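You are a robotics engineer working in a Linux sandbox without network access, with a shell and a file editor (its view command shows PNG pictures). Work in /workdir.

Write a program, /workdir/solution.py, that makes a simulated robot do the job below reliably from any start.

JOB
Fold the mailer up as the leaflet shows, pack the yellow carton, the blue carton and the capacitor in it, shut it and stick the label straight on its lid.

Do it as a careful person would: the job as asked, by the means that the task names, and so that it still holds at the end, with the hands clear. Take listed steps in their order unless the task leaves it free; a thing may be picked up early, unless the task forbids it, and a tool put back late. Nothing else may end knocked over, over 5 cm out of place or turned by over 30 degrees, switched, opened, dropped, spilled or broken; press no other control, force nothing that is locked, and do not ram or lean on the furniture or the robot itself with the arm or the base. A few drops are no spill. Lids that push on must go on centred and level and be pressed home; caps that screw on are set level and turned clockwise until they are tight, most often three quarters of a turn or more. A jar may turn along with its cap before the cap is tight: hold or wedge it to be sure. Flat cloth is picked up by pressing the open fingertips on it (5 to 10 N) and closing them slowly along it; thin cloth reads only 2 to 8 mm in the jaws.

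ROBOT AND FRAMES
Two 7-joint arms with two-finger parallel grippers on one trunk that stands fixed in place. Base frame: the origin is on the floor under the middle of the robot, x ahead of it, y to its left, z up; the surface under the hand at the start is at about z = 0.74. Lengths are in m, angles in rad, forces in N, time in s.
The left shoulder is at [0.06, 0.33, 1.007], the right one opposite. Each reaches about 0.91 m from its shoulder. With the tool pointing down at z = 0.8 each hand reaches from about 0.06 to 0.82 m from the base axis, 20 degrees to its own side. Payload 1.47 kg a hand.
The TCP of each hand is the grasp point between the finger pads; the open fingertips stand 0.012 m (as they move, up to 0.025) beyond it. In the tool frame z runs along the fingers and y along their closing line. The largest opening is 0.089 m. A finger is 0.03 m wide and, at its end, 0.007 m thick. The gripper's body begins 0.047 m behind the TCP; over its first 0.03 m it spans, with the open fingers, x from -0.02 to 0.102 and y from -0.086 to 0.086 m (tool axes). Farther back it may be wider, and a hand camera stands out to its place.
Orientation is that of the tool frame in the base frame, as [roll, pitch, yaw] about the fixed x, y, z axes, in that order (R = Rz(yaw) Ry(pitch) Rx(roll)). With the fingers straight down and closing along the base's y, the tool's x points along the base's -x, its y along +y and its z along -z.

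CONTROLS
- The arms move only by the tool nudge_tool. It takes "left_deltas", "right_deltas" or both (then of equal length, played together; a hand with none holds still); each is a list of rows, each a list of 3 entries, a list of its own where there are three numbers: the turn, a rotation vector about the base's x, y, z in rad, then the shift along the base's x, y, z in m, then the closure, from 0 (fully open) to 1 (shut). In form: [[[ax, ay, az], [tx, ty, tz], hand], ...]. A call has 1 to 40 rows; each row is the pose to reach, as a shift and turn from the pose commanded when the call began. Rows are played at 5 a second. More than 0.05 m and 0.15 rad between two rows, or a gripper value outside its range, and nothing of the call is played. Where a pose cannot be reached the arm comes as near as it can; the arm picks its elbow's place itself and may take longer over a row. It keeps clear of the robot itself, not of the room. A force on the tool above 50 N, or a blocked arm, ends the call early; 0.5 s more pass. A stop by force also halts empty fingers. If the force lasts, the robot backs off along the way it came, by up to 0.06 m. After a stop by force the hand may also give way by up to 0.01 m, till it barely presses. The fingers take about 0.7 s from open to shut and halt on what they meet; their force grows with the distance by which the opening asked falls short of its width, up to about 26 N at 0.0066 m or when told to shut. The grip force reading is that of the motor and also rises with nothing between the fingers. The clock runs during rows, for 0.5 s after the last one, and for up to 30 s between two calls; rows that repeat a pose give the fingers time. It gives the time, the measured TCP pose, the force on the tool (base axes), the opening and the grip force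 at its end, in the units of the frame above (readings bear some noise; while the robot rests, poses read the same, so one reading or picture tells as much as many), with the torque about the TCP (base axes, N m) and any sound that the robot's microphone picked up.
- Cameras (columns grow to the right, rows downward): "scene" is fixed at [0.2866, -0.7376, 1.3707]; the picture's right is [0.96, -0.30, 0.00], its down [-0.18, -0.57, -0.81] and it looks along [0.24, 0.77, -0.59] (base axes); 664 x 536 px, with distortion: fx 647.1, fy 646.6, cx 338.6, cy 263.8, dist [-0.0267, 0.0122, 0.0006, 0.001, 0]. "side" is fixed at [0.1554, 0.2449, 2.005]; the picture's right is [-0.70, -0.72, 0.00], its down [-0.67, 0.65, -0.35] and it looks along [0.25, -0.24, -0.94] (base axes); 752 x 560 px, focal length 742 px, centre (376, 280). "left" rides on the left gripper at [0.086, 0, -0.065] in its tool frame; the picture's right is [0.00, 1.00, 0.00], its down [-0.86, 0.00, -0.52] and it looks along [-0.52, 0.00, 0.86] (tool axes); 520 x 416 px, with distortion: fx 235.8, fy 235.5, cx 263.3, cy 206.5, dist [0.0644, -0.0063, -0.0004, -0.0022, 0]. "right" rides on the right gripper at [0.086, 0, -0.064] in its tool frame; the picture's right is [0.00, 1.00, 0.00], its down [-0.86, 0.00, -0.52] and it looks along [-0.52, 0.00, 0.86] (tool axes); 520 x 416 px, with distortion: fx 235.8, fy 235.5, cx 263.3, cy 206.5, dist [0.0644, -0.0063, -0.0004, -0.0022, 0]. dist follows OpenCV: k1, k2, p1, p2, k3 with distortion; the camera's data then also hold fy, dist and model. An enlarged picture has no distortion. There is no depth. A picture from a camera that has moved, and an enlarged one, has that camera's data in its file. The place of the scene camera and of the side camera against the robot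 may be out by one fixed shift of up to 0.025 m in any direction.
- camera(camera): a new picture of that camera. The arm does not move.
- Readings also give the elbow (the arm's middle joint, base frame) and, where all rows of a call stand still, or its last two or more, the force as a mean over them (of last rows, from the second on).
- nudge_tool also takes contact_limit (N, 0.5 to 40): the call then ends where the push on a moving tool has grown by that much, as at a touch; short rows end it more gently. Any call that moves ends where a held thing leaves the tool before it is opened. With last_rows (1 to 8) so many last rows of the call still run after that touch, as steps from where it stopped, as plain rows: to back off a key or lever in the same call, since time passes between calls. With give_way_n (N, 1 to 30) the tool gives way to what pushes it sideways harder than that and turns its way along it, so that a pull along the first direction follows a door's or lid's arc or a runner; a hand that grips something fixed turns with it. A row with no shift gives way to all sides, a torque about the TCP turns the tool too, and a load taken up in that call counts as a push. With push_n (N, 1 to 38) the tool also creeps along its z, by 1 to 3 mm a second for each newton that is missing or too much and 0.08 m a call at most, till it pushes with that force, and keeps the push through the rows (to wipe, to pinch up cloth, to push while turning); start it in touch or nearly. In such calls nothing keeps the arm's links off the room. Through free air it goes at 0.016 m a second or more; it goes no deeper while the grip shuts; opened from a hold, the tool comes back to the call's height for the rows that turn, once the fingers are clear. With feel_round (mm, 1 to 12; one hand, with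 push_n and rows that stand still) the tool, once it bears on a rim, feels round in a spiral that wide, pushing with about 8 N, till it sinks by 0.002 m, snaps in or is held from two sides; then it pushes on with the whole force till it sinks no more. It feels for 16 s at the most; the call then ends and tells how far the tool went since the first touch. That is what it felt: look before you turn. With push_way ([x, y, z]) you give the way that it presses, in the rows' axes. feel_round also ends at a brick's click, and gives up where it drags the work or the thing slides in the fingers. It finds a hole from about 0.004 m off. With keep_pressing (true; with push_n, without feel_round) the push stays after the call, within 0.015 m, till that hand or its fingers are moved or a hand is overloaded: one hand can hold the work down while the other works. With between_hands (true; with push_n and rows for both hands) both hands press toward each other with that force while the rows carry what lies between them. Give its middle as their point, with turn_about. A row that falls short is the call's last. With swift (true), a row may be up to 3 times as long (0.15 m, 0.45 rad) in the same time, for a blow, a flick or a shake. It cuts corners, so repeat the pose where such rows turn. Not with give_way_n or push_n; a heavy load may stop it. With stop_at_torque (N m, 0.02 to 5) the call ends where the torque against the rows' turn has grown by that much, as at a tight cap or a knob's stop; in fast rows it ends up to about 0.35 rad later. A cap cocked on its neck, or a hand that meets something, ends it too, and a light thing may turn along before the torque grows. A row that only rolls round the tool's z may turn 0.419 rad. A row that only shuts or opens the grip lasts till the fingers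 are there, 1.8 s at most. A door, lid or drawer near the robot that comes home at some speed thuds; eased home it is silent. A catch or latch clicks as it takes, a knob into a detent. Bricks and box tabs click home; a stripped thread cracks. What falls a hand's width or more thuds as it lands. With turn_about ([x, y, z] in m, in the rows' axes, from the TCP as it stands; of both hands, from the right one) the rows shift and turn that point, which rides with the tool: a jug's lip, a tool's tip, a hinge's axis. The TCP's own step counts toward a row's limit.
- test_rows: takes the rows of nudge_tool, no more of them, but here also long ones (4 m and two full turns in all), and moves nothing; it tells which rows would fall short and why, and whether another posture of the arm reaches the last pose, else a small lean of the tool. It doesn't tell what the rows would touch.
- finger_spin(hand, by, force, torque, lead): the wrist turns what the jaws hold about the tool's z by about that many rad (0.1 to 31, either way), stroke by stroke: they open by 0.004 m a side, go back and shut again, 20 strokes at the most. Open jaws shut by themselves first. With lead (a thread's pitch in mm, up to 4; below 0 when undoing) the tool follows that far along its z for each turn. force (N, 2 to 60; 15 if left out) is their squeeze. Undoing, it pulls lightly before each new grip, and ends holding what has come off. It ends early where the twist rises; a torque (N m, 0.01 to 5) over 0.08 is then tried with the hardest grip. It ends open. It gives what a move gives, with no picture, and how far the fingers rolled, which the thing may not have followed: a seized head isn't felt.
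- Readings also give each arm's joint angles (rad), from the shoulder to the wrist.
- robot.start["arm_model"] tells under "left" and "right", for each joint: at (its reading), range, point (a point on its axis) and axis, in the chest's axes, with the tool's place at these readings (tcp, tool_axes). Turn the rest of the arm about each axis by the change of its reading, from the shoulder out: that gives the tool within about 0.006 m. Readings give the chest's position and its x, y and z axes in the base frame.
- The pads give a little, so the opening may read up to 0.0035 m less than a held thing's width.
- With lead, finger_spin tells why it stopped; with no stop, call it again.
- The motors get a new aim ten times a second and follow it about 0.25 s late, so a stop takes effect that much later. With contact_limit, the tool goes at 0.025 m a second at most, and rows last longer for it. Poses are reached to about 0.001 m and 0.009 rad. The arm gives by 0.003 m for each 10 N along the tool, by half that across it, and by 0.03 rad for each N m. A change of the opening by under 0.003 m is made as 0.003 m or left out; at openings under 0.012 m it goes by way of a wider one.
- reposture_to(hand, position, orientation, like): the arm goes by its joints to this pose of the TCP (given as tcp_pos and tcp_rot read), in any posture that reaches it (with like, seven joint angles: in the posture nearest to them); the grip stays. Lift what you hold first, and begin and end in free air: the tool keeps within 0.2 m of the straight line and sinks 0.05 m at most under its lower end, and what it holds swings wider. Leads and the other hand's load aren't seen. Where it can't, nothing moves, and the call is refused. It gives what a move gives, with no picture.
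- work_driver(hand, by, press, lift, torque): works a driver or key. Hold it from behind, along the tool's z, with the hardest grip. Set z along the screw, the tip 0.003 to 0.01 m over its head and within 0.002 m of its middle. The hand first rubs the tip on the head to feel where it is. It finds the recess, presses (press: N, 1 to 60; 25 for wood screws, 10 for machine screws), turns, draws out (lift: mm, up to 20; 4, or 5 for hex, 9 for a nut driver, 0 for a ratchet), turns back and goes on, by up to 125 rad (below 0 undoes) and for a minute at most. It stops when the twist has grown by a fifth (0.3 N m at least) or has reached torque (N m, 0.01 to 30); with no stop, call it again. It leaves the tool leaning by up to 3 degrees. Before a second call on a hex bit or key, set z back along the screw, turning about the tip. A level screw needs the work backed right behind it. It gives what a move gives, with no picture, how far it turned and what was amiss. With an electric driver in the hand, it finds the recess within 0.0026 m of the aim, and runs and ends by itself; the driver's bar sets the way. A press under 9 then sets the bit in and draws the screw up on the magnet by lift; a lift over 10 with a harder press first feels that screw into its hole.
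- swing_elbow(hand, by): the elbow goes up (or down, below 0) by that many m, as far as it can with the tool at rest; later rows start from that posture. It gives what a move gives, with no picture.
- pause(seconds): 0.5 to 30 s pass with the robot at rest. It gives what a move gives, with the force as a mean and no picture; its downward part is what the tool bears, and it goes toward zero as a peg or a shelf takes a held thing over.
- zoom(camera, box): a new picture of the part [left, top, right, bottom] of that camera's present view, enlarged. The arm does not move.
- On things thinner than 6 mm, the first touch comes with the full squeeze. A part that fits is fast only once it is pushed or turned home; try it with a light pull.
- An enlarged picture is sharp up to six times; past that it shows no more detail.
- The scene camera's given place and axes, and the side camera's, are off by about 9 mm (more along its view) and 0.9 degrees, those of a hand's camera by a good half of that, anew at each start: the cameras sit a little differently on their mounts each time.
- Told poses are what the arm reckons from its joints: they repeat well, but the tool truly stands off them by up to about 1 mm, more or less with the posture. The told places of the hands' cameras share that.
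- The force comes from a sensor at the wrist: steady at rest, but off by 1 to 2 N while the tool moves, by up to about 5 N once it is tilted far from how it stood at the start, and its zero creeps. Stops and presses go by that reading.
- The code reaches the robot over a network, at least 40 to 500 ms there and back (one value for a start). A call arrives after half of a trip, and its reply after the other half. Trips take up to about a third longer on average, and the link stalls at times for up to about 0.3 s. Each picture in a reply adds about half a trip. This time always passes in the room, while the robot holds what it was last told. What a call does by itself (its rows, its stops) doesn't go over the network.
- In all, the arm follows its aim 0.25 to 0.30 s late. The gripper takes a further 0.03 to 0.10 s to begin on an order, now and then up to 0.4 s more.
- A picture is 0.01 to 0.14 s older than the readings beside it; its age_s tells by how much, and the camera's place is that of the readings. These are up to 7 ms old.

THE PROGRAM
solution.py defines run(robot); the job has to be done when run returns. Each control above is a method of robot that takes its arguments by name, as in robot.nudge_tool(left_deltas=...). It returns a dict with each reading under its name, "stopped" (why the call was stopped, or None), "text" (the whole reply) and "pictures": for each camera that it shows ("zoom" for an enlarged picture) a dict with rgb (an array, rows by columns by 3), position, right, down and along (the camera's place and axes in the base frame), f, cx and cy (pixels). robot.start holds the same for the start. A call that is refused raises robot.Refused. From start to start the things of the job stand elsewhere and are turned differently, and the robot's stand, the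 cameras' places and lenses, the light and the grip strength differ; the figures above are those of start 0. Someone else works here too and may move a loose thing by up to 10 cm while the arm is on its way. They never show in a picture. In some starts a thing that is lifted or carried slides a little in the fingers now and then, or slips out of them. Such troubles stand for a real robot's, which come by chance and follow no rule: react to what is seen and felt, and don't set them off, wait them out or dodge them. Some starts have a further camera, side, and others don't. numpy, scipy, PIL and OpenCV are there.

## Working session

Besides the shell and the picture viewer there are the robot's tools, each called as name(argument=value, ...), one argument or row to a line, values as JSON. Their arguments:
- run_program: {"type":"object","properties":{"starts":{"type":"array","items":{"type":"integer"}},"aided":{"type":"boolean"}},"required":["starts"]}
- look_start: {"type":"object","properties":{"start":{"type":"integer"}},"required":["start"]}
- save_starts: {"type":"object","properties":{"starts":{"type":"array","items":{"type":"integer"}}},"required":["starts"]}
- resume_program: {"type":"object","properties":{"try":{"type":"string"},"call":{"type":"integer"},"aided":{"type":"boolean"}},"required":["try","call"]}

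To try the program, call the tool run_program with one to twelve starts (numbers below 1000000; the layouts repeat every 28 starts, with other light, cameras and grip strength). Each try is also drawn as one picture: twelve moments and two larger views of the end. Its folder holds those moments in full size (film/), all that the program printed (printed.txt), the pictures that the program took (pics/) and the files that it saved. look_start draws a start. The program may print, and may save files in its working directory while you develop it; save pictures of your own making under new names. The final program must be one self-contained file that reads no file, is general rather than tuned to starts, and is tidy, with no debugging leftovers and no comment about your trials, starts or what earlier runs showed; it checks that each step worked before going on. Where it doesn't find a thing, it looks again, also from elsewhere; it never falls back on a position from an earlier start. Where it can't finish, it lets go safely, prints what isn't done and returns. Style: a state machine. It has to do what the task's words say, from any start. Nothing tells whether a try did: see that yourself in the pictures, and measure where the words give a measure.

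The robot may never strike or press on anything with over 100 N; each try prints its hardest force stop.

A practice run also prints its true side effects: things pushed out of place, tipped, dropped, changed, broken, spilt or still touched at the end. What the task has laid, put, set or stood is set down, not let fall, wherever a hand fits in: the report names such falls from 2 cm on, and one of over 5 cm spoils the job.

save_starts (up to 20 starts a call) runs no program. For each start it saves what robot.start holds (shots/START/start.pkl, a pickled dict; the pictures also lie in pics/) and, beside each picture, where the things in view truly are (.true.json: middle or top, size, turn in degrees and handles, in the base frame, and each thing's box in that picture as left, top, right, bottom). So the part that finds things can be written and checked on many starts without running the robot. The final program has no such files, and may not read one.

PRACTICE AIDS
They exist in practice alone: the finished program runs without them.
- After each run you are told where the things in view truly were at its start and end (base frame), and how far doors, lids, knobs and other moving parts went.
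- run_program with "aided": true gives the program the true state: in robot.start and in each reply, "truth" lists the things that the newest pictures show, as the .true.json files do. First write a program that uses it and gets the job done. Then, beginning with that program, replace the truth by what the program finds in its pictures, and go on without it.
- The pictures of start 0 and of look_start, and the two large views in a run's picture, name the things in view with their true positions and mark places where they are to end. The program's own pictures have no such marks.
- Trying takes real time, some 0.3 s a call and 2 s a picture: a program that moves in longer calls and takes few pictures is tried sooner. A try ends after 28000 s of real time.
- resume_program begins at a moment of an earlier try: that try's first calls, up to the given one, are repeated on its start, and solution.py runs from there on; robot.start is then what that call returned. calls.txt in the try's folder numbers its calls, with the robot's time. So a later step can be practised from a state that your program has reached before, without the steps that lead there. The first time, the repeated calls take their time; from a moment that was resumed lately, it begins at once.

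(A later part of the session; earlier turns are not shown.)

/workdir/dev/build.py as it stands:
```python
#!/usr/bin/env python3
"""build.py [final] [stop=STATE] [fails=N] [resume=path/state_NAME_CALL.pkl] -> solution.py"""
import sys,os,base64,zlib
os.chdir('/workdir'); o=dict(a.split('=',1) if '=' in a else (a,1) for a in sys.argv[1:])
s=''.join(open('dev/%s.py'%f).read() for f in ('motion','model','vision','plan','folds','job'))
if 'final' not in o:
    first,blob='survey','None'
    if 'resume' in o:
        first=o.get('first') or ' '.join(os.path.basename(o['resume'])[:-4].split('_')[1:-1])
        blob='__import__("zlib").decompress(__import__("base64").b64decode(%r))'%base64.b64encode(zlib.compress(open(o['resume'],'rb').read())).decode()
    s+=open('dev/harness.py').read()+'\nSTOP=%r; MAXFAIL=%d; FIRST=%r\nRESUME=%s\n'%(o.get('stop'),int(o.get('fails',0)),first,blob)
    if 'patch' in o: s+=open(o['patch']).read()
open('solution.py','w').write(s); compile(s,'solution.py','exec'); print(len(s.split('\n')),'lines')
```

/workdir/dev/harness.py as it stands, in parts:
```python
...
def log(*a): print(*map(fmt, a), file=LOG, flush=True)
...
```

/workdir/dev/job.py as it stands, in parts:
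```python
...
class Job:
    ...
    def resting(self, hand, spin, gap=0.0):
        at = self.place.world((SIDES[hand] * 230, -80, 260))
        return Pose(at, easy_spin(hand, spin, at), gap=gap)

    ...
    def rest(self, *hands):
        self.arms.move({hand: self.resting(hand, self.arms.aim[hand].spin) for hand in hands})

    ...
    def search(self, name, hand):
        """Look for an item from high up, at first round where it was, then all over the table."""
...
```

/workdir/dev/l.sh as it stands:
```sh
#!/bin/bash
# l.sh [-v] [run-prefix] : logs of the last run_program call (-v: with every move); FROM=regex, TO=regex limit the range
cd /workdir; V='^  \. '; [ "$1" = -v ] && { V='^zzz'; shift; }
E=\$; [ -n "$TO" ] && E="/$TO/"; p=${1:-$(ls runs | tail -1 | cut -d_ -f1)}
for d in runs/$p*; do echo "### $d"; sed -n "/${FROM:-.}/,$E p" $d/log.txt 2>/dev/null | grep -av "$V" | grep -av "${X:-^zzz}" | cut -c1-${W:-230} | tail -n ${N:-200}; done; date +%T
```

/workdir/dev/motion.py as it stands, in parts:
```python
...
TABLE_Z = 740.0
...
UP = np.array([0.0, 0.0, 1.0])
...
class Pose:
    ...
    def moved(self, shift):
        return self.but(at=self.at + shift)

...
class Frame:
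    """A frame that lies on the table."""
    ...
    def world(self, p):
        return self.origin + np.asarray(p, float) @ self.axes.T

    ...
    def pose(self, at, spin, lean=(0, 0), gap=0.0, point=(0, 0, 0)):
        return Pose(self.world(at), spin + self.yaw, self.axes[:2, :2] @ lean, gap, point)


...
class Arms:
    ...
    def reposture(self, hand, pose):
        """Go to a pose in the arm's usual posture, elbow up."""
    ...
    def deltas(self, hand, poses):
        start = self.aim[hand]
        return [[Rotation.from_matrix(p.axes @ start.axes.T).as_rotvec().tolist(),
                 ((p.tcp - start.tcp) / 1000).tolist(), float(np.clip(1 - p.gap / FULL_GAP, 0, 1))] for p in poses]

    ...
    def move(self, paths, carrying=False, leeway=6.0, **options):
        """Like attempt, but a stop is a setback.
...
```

```bash
cd /workdir && cat > /tmp/p_reach.py <<'E'

LB=[([560, -348], -121.0),([694, -235], -69.0),([618, -230], -117.0),([542, -372], -115.0),([688, -387], -88.0),([564, -355], -69.0),([502, -361], -112.0),([605, -385], -58.0),([509, -194], -112.0),([384, -256], -81.0),([577, -130], -114.0),([593, -321], -124.0),([537, -279], -77.0),([434, -291], -80.0),([484, -348], -85.0),([395, -363], -118.0),([569, -416], -63.0),([524, -221], -103.0),([463, -336], -89.0)]
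def stick_label(self):
    arms=self.arms; R=self.robot
    def test(path):
        rows=arms.rows({'right':path},110,28)['right']
        t=R.test_rows(right_deltas=arms.deltas('right',rows))['text']
        w=[(float(a),float(b)) for a,b in re.findall(r'short by ([\d.]+) m and ([\d.]+) rad',t)]
        return len(rows),t,w
    self.rest('left')
    for spin in (0,180):
        arms.move({'right':[self.resting('right',arms.aim['right'].spin),self.resting('right',spin-90)]})
        log('spin',spin,np.degrees(arms.reply['right_joint angles']))
        for (x,y),yaw in LB:
            F=Frame(x,y,yaw,TABLE_Z+75.5); out=[]
            for pitch in (22,35,50):
                P=lambda v,z: F.pose((0,v,z),spin,(0,pitch-90),24)
                n,t,w=test([P(-60,110),P(-70,40),P(-22,0),P(-30,60)])
                m=re.findall(r'row (\d+): ([^;]*)',t)
                out.append('%d:%s'%(pitch,'ok' if not w else '%s/%d %s %.3f'%(m[0][0],n,m[0][1][:22],max(a for a,b in w))))
            log(x,y,yaw,*out)
        for x,y,yaw in ((460,-40,-94),(490,0,-90),(420,100,-75),(520,150,-70),(400,-20,-90)):
            F=Frame(x,y,yaw,TABLE_Z+62); out=[]
            for pitch in (22,35,50):
                P=lambda v,z: F.pose((0,v,z),spin,(0,pitch-90),24)
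                n,t,w=test([P(-22,90),P(-22,9),P(-70,28),P(-110,90)])
                m=re.findall(r'row (\d+): ([^;]*)',t)
                out.append('%d:%s'%(pitch,'ok' if not w else '%s/%d %s %.3f'%(m[0][0],n,m[0][1][:22],max(a for a,b in w))))
            log('box',x,y,yaw,*out)
    log(t)
Job.stick_label=stick_label
E
python3 dev/build.py resume=runs/060_start0/state_label_289.pkl patch=/tmp/p_reach.py
```

```text
1894 lines
```

resume_program(
  try="runs/060_start0",
  call=289,
  aided=true,
)

```text
start 0: the program ran to its end; ended at 792 s after 147 calls; force stops 0; side effects: none; picture: runs/061_start0/film.png
truly, at the start (base frame, m): mailer middle [0.451, -0.114, 0.741], turned -101.0 degrees; yellow carton middle [0.436, 0.207, 0.749], turned 130.0 degrees; mailer inside top [0.455, -0.114, 0.743], turned -101.0 degrees; blue carton middle [0.682, 0.219, 0.748], turned -104.0 degrees; capacitor middle [0.576, 0.058, 0.749], turned -76.0 degrees; label middle [0.56, -0.348, 0.816], turned -121.0 degrees; mailer left inner wall middle [0.485, 0.063, 0.741], turned to -0.0 degrees (shut 90.0, open 0.0); mailer left wall top middle [0.479, 0.032, 0.741], turned to -0.0 degrees (shut 90.0, open 0.0); mailer left front ear middle [0.393, 0.005, 0.741], turned to -0.0 degrees (shut 90.0, open 0.0); mailer left outer wall middle [0.473, 0.0, 0.741], turned to -0.0 degrees (shut 90.0, open 0.0); mailer right outer wall middle [0.429, -0.227, 0.741], turned to -0.0 degrees (shut 90.0, open 0.0); mailer right wall top middle [0.423, -0.259, 0.741], turned to -0.0 degrees (shut 90.0, open 0.0); mailer right front ear middle [0.353, -0.201, 0.741], turned to -0.0 degrees (shut 90.0, open 0.0); mailer right inner wall middle [0.416,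 -0.291, 0.741], turned to -0.0 degrees (shut 90.0, open 0.0); mailer right back ear middle [0.509, -0.232, 0.741], turned to 0.0 degrees (shut 90.0, open 0.0); mailer left back ear middle [0.549, -0.026, 0.741], turned to 0.0 degrees (shut 90.0, open 0.0)
truly, at the end (base frame, m): mailer middle [0.461, -0.022, 0.741], turned -94.0 degrees; yellow carton middle [0.462, 0.026, 0.752], turned -5.0 degrees; mailer inside top [0.465, -0.022, 0.743], turned -94.0 degrees; blue carton middle [0.453, -0.065, 0.751], turned 85.0 degrees; capacitor middle [0.459, -0.02, 0.752], turned -4.0 degrees; label middle [0.56, -0.348, 0.816], turned -121.0 degrees; mailer right wall top middle [0.454, -0.104, 0.801], turned to 88.2 degrees (shut 90.0, open 0.0); mailer left wall top middle [0.467, 0.061, 0.8], turned to 92.2 degrees (shut 90.0, open 0.0); mailer right front ear middle [0.425, -0.102, 0.77], turned to 89.4 degrees (shut 90.0, open 0.0); mailer left front ear middle [0.438, 0.063, 0.77], turned to 89.4 degrees (shut 90.0, open 0.0); mailer right outer wall middle [0.454, -0.108, 0.771], turned to 89.5 degrees (shut 90.0, open 0.0); mailer left outer wall middle [0.467, 0.064, 0.771], turned to 89.5 degrees (shut 90.0, open 0.0); mailer right lid wing middle [0.456, -0.094, 0.777], turned to 95.8 degrees (shut 90.0, open 0.0); mailer right inner wall middle [0.455, -0.101, 0.772], turned to 91.1 degrees (shut 90.0, open 0.0); mailer left lid wing middle [0.467, 0.05, 0.777], turned to 95.2 degrees (shut 90.0, open 0.0); mailer left inner wall middle [0.467, 0.057, 0.772], turned to 87.1 degrees (shut 90.0, open 0.0)
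truly, parts that move: mailer left inner wall turns from 90 (shut) to 0 (open) degrees: -0 at the start, -0 to 87.1 on the way, 87.1 at the end; mailer left wall top turns from 90 (shut) to 0 (open) degrees: -0 at the start, -0 to 94.6 on the way, 92.2 at the end; mailer left front ear turns from 90 (shut) to 0 (open) degrees: -0 at the start, -0 to 89.5 on the way, 89.4 at the end; mailer left outer wall turns from 90 (shut) to 0 (open) degrees: -0 at the start, -0 to 90 on the way, 89.5 at the end; mailer right outer wall turns from 90 (shut) to 0 (open) degrees: -0 at the start, -0 to 89.9 on the way, 89.5 at the end; mailer right wall top turns from 90 (shut) to 0 (open) degrees: -0 at the start, -0 to 89.4 on the way, 88.2 at the end; mailer right front ear turns from 90 (shut) to 0 (open) degrees: -0 at the start, -0 to 89.5 on the way, 89.4 at the end; mailer right inner wall turns from 90 (shut) to 0 (open) degrees: -0 at the start, -0 to 91.7 on the way, 91.1 at the end
The mailer is folded, packed, shut and labelled.
```

```bash
cd /workdir && dev/l.sh 061 | cut -c1-220
```

```text
### runs/061_start0
== label call 289 t759 real0
spin 0 [-131.3,35.4,154,135.7,-14.9,77.2,120.6]
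560 -348 -121.00 22:3/7 joint 3, 7 at its end  0.014 35:4/7 joint 3, 7 at its end  0.038 50:3/6 joint 3, 7 at its end  0.004
694 -235 -69.00 22:ok 35:ok 50:ok
618 -230 -117.00 22:3/7 joint 3, 7 at its end  0.026 35:3/6 joint 3, 7 at its end  0.057 50:3/6 joint 7 at its end (1  0.020
542 -372 -115.00 22:4/7 the arm would meet the 0.036 35:4/6 the arm would meet the 0.066 50:ok
688 -387 -88.00 22:ok 35:ok 50:ok
564 -355 -69.00 22:ok 35:ok 50:ok
502 -361 -112.00 22:4/7 joint 3, 7 at its end  0.037 35:3/6 joint 3, 7 at its end  0.017 50:4/6 joint 1, 7 at its end  0.032
605 -385 -58.00 22:ok 35:ok 50:ok
509 -194 -112.00 22:3/7 joint 3, 7 at its end  0.020 35:3/6 joint 3, 7 at its end  0.041 50:3/6 joint 3, 7 at its end  0.018
384 -256 -81.00 22:2/6 the arm would meet the 0.009 35:3/6 the arm would meet the 0.034 50:2/5 the arm would meet the 0.014
577 -130 -114.00 22:3/7 joint 3, 7 at its end  0.037 35:3/6 joint 3, 7 at its end  0.072 50:3/6 joint 3, 7 at its end  0.035
593 -321 -124.00 22:3/7 joint 3, 7 at its end  0.021 35:4/7 joint 3, 7 at its end  0.048 50:3/6 joint 3, 7 at its end  0.016
537 -279 -77.00 22:ok 35:ok 50:ok
434 -291 -80.00 22:2/6 the arm would meet the 0.008 35:3/6 the arm would meet the 0.034 50:2/5 the arm would meet the 0.012
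484 -348 -85.00 22:3/6 the arm would meet the 0.051 35:3/6 the arm would meet the 0.036 50:3/5 the arm would meet the 0.059
395 -363 -118.00 22:4/7 joint 3, 4, 7 at its e 0.033 35:3/6 joint 4, 7 at its end  0.017 50:4/6 the arm would meet the 0.053
569 -416 -63.00 22:ok 35:ok 50:ok
524 -221 -103.00 22:3/6 joint 3, 7 at its end  0.044 35:3/6 joint 3, 7 at its end  0.027 50:3/5 joint 3, 7 at its end  0.069
463 -336 -89.00 22:2/6 the arm would meet the 0.006 35:2/5 the arm would meet the 0.033 50:3/5 the arm would meet the 0.057
box 460 -40 -94 22:2/6 joint 3, 7 at its end  0.020 35:3/6 joint 3, 7 at its end  0.080 50:3/6 joint 3, 7 at its end  0.038
box 490 0 -90 22:2/6 joint 3, 7 at its end  0.022 35:3/6 joint 3, 7 at its end  0.090 50:3/6 joint 3, 7 at its end  0.036
box 420 100 -75 22:3/7 joint 3, 7 at its end  0.056 35:3/7 joint 3, 7 at its end  0.020 50:4/7 joint 3, 7 at its end  0.034
box 520 150 -70 22:4/8 joint 3, 7 at its end  0.074 35:ok 50:ok
box 400 -20 -90 22:2/6 joint 3, 7 at its end  0.022 35:3/6 joint 3, 7 at its end  0.085 50:3/6 joint 3, 7 at its end  0.044
spin 180 [-88.2,59.9,131.1,132.1,-40.7,95.3,-32.1]
560 -348 -121.00 22:ok 35:ok 50:ok
694 -235 -69.00 22:ok 35:ok 50:ok
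618 -230 -117.00 22:ok 35:ok 50:ok
542 -372 -115.00 22:ok 35:ok 50:ok
688 -387 -88.00 22:ok 35:ok 50:ok
564 -355 -69.00 22:ok 35:ok 50:ok
502 -361 -112.00 22:ok 35:ok 50:ok
605 -385 -58.00 22:ok 35:ok 50:ok
509 -194 -112.00 22:ok 35:ok 50:ok
384 -256 -81.00 22:2/6 the arm would meet the 0.011 35:3/6 the arm would meet the 0.036 50:2/5 the arm would meet the 0.016
577 -130 -114.00 22:ok 35:ok 50:ok
593 -321 -124.00 22:ok 35:ok 50:ok
537 -279 -77.00 22:ok 35:ok 50:ok
434 -291 -80.00 22:2/6 the arm would meet the 0.010 35:3/6 the arm would meet the 0.035 50:2/5 the arm would meet the 0.014
484 -348 -85.00 22:3/6 the arm would meet the 0.051 35:3/6 the arm would meet the 0.025 50:3/5 the arm would meet the 0.035
395 -363 -118.00 22:4/7 joint 4 at its end (1  0.028 35:3/6 joint 4 at its end (1  0.015 50:4/6 the arm would meet the 0.063
569 -416 -63.00 22:ok 35:ok 50:ok
524 -221 -103.00 22:ok 35:ok 50:ok
463 -336 -89.00 22:2/6 the arm would meet the 0.008 35:2/5 the arm would meet the 0.037 50:3/5 the arm would meet the 0.057
box 460 -40 -94 22:ok 35:ok 50:ok
box 490 0 -90 22:ok 35:ok 50:ok
box 420 100 -75 22:ok 35:ok 50:ok
box 520 150 -70 22:ok 35:ok 50:ok
box 400 -20 -90 22:ok 35:ok 50:ok
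every row is in reach
!! The mailer is folded, packed, shut and labelled.
== end call 436 t779 real69
15:11:29
```

```bash
cd /workdir
cat > /tmp/p_reach.py <<'E'

LB=[([384, -256], -81.0),([434, -291], -80.0),([484, -348], -85.0),([395, -363], -118.0),([463, -336], -89.0)]
def stick_label(self):
    arms=self.arms; R=self.robot; seen=set()
    def test(hand,path):
        rows=arms.rows({hand:path},150,35)[hand]
        t=R.test_rows(**{hand+'_deltas':arms.deltas(hand,rows)})['text']
        key=re.sub(r'[\d.-]+','#',t)[-160:]
        if key not in seen and len(seen)<14: seen.add(key); log('TEXT',t[:130],'...',t[-230:])
        return 'ok' if 'every row' in t else 'po' if 'posture' in t and not re.search('[Nn]o (other )?posture',t) else '--'
    self.rest('left','right')
    arms.reposture('right',self.resting('right',0).moved(UP*60))
    log(np.degrees(arms.reply['right_joint angles']))
    for hand,spin,psis in (('right',180,(0,30,60,90,-30,-60,-90)),('right',0,(0,30,60,90)),('left',0,(-45,-90)),('left',180,(-45,-90))):
        arms.move({hand:[self.resting(hand,arms.aim[hand].spin),self.resting(hand,spin-90+np.mean(psis))]})
        for (x,y),yaw in LB:
            out=[]
            for psi in psis:
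                F=Frame(*Frame(x,y,yaw).world((0,-22,0))[:2],yaw+psi,TABLE_Z+75.5)
                out.append('%d:'%psi+','.join(test(hand,[F.pose((0,0,70),spin,(0,pitch-90),24),F.pose((0,0,0),spin,(0,pitch-90),24)]) for pitch in ((20,45,60,70,80) if psi==0 else (20,45))))
            log(hand,spin,x,y,yaw,*out)
Job.stick_label=stick_label
E
python3 dev/build.py resume=runs/060_start0/state_label_289.pkl patch=/tmp/p_reach.py
```

```text
1885 lines
```

resume_program(
  try="runs/060_start0",
  call=289,
  aided=true,
)

```text
start 0: the program ran to its end; ended at 808 s after 186 calls; force stops 0; side effects: none; picture: runs/062_start0/film.png
truly, at the start (base frame, m): mailer middle [0.451, -0.114, 0.741], turned -101.0 degrees; yellow carton middle [0.436, 0.207, 0.749], turned 130.0 degrees; mailer inside top [0.455, -0.114, 0.743], turned -101.0 degrees; blue carton middle [0.682, 0.219, 0.748], turned -104.0 degrees; capacitor middle [0.576, 0.058, 0.749], turned -76.0 degrees; label middle [0.56, -0.348, 0.816], turned -121.0 degrees; mailer left inner wall middle [0.485, 0.063, 0.741], turned to -0.0 degrees (shut 90.0, open 0.0); mailer left wall top middle [0.479, 0.032, 0.741], turned to -0.0 degrees (shut 90.0, open 0.0); mailer left front ear middle [0.393, 0.005, 0.741], turned to -0.0 degrees (shut 90.0, open 0.0); mailer left outer wall middle [0.473, 0.0, 0.741], turned to -0.0 degrees (shut 90.0, open 0.0); mailer right outer wall middle [0.429, -0.227, 0.741], turned to -0.0 degrees (shut 90.0, open 0.0); mailer right wall top middle [0.423, -0.259, 0.741], turned to -0.0 degrees (shut 90.0, open 0.0); mailer right front ear middle [0.353, -0.201, 0.741], turned to -0.0 degrees (shut 90.0, open 0.0); mailer right inner wall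 middle [0.416, -0.291, 0.741], turned to -0.0 degrees (shut 90.0, open 0.0); mailer right back ear middle [0.509, -0.232, 0.741], turned to 0.0 degrees (shut 90.0, open 0.0); mailer left back ear middle [0.549, -0.026, 0.741], turned to 0.0 degrees (shut 90.0, open 0.0)
truly, at the end (base frame, m): label middle [0.56, -0.348, 0.816], turned -121.0 degrees; mailer right wall top middle [0.454, -0.104, 0.801], turned to 88.2 degrees (shut 90.0, open 0.0); mailer left wall top middle [0.467, 0.061, 0.8], turned to 92.2 degrees (shut 90.0, open 0.0); mailer right front ear middle [0.425, -0.102, 0.77], turned to 89.4 degrees (shut 90.0, open 0.0); mailer left front ear middle [0.438, 0.063, 0.77], turned to 89.4 degrees (shut 90.0, open 0.0); mailer right outer wall middle [0.454, -0.108, 0.771], turned to 89.5 degrees (shut 90.0, open 0.0); mailer left outer wall middle [0.467, 0.064, 0.771], turned to 89.5 degrees (shut 90.0, open 0.0); mailer right lid wing middle [0.456, -0.094, 0.777], turned to 95.8 degrees (shut 90.0, open 0.0); mailer right inner wall middle [0.455, -0.101, 0.772], turned to 91.1 degrees (shut 90.0, open 0.0); mailer left lid wing middle [0.467, 0.05, 0.777], turned to 95.2 degrees (shut 90.0, open 0.0); mailer left inner wall middle [0.467, 0.057, 0.772], turned to 87.1 degrees (shut 90.0, open 0.0); mailer lid middle [0.461, -0.022, 0.798], turned to 91.4 degrees (shut 90.0, open 0.0); mailer front wall middle [0.409, -0.018, 0.771], turned to 89.2 degrees (shut 90.0, open 0.0); mailer tuck flap middle [0.412, -0.018, 0.77], turned to 88.1 degrees (shut 90.0, open 0.0); mailer back wall middle [0.511, -0.026, 0.771], turned to 91.2 degrees (shut 90.0, open 0.0); label feeder middle [0.602, -0.374, 0.777], turned -121.0 degrees
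truly, parts that move: mailer left inner wall turns from 90 (shut) to 0 (open) degrees: -0 at the start, -0 to 87.1 on the way, 87.1 at the end; mailer left wall top turns from 90 (shut) to 0 (open) degrees: -0 at the start, -0 to 92.2 on the way, 92.2 at the end; mailer left front ear turns from 90 (shut) to 0 (open) degrees: -0 at the start, -0 to 89.4 on the way, 89.4 at the end; mailer left outer wall turns from 90 (shut) to 0 (open) degrees: -0 at the start, -0 to 89.5 on the way, 89.5 at the end; mailer right outer wall turns from 90 (shut) to 0 (open) degrees: -0 at the start, -0 to 89.5 on the way, 89.5 at the end; mailer right wall top turns from 90 (shut) to 0 (open) degrees: -0 at the start, -0 to 88.2 on the way, 88.2 at the end; mailer right front ear turns from 90 (shut) to 0 (open) degrees: -0 at the start, -0 to 89.4 on the way, 89.4 at the end; mailer right inner wall turns from 90 (shut) to 0 (open) degrees: -0 at the start, -0 to 91.1 on the way, 91.1 at the end
The mailer is folded, packed, shut and labelled.
```

```bash
cd /workdir && W=400 dev/l.sh 062
```

```text
### runs/062_start0
== label call 289 t759 real0
[-66.3,-60,44.7,122.3,39,104.5,-28.5]
TEXT right hand would fall short: row 2, 3, 4 (row 2: joint 4 at its end (1 is at the shoulder); short by 0.007 m and 0.052 rad; no cle ... rt: row 2, 3, 4 (row 2: joint 4 at its end (1 is at the shoulder); short by 0.007 m and 0.052 rad; no clear posture reaches the last pose from here; it does with the tool turned by [-0.087, -0.017, -0.244] rad about the base axes)
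TEXT right hand would fall short: row 2, 3 (row 2: joint 4 at its end (1 is at the shoulder); short by 0.019 m and 0.122 rad; another p ... right hand would fall short: row 2, 3 (row 2: joint 4 at its end (1 is at the shoulder); short by 0.019 m and 0.122 rad; another posture of the arm reaches the last pose)
TEXT every row is in reach ... every row is in reach
TEXT right hand would fall short: row 3, 4, 5 (row 3: the arm would meet the robot's body; short by 0.017 m and 0.175 rad; no clear pos ... d fall short: row 3, 4, 5 (row 3: the arm would meet the robot's body; short by 0.017 m and 0.175 rad; no clear posture reaches the last pose from here; it does with the tool turned by [-0.157, 0.209, 0.0] rad about the base axes)
TEXT right hand would fall short: row 3, 4 (row 3: the arm would meet the robot's body; short by 0.007 m and 0.052 rad; another posture ... right hand would fall short: row 3, 4 (row 3: the arm would meet the robot's body; short by 0.007 m and 0.052 rad; another posture of the arm reaches the last pose)
right 180 384 -256 -81.00 0:po,po,ok,ok,ok 30:po,po 60:ok,ok 90:ok,ok -30:ok,ok -60:ok,ok -90:ok,ok
right 180 434 -291 -80.00 0:po,ok,ok,ok,ok 30:ok,ok 60:ok,ok 90:ok,ok -30:ok,ok -60:ok,ok -90:ok,ok
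right 180 484 -348 -85.00 0:po,ok,ok,ok,ok 30:ok,ok 60:ok,ok 90:ok,ok -30:ok,ok -60:ok,ok -90:ok,ok
right 180 395 -363 -118.00 0:po,ok,ok,ok,ok 30:po,po 60:po,ok 90:ok,ok -30:ok,ok -60:ok,ok -90:ok,ok
TEXT right hand would fall short: row 4 (row 4: joint 5 at its end (1 is at the shoulder); short by 0.066 m and 0.0 rad; another postur ... right hand would fall short: row 4 (row 4: joint 5 at its end (1 is at the shoulder); short by 0.066 m and 0.0 rad; another posture of the arm reaches the last pose)
right 180 463 -336 -89.00 0:po,ok,ok,ok,ok 30:ok,ok 60:ok,ok 90:ok,ok -30:ok,ok -60:ok,ok -90:ok,ok
right 0 384 -256 -81.00 0:po,po,ok,ok,ok 30:po,po 60:ok,ok 90:ok,ok
TEXT right hand would fall short: row 4 (row 4: the arm would meet the robot's body; short by 0.044 m and 0.0 rad; another posture of t ... right hand would fall short: row 4 (row 4: the arm would meet the robot's body; short by 0.044 m and 0.0 rad; another posture of the arm reaches the last pose)
right 0 434 -291 -80.00 0:po,po,ok,ok,ok 30:ok,ok 60:ok,ok 90:ok,ok
right 0 484 -348 -85.00 0:ok,ok,ok,ok,ok 30:ok,ok 60:ok,ok 90:ok,ok
TEXT right hand would fall short: row 4, 5 (row 4: joint 4, 7 at its end (1 is at the shoulder); short by 0.004 m and 0.035 rad; anothe ... right hand would fall short: row 4, 5 (row 4: joint 4, 7 at its end (1 is at the shoulder); short by 0.004 m and 0.035 rad; another posture of the arm reaches the last pose)
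right 0 395 -363 -118.00 0:po,po,po,ok,ok 30:po,po 60:po,ok 90:ok,ok
right 0 463 -336 -89.00 0:po,ok,ok,ok,ok 30:ok,ok 60:ok,ok 90:ok,ok
TEXT left hand would fall short: row 4, 5 (row 4: joint 1 at its end (1 is at the shoulder); short by 0.036 m and 0.105 rad; another po ... left hand would fall short: row 4, 5 (row 4: joint 1 at its end (1 is at the shoulder); short by 0.036 m and 0.105 rad; another posture of the arm reaches the last pose)
left 0 384 -256 -81.00 -45:po,po -90:ok,ok
left 0 434 -291 -80.00 -45:po,po -90:ok,po
left 0 484 -348 -85.00 -45:po,po -90:po,po
left 0 395 -363 -118.00 -45:po,po -90:po,po
left 0 463 -336 -89.00 -45:po,po -90:po,po
TEXT left hand would fall short: row 4, 5 (row 4: the arm would meet the other arm; short by 0.082 m and 0.209 rad; another posture of  ... left hand would fall short: row 4, 5 (row 4: the arm would meet the other arm; short by 0.082 m and 0.209 rad; another posture of the arm reaches the last pose)
TEXT left hand would fall short: row 4, 5 (row 4: the arm would meet the other arm; short by 0.019 m and 0.035 rad; no clear posture re ... nd would fall short: row 4, 5 (row 4: the arm would meet the other arm; short by 0.019 m and 0.035 rad; no clear posture reaches the last pose from here; it does with the tool turned by [0.157, 0.209, 0.0] rad about the base axes)
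left 180 384 -256 -81.00 -45:po,po -90:ok,ok
left 180 434 -291 -80.00 -45:po,po -90:ok,po
left 180 484 -348 -85.00 -45:ok,po -90:po,po
left 180 395 -363 -118.00 -45:po,po -90:po,po
left 180 463 -336 -89.00 -45:ok,po -90:po,po
!! The mailer is folded, packed, shut and labelled.
== end call 475 t804 real94
15:15:00
```

```bash
cd /workdir; wc -l dev/*.py
```

```text
    13 dev/build.py
    89 dev/dbg.py
   474 dev/exp_back.py
   422 dev/exp_ears.py
   556 dev/exp_label.py
   558 dev/exp_lid.py
   418 dev/exp_walls.py
   133 dev/folds.py
   127 dev/harness.py
   649 dev/job.py
    37 dev/kin.py
    33 dev/lib0.py
   108 dev/lib1.py
   111 dev/model.py
    14 dev/mont.py
   282 dev/motion.py
    22 dev/offline.py
     7 dev/pics.py
   202 dev/plan.py
    31 dev/show.py
   187 dev/steps.py
    18 dev/vis.py
   355 dev/vision.py
  4846 total
```

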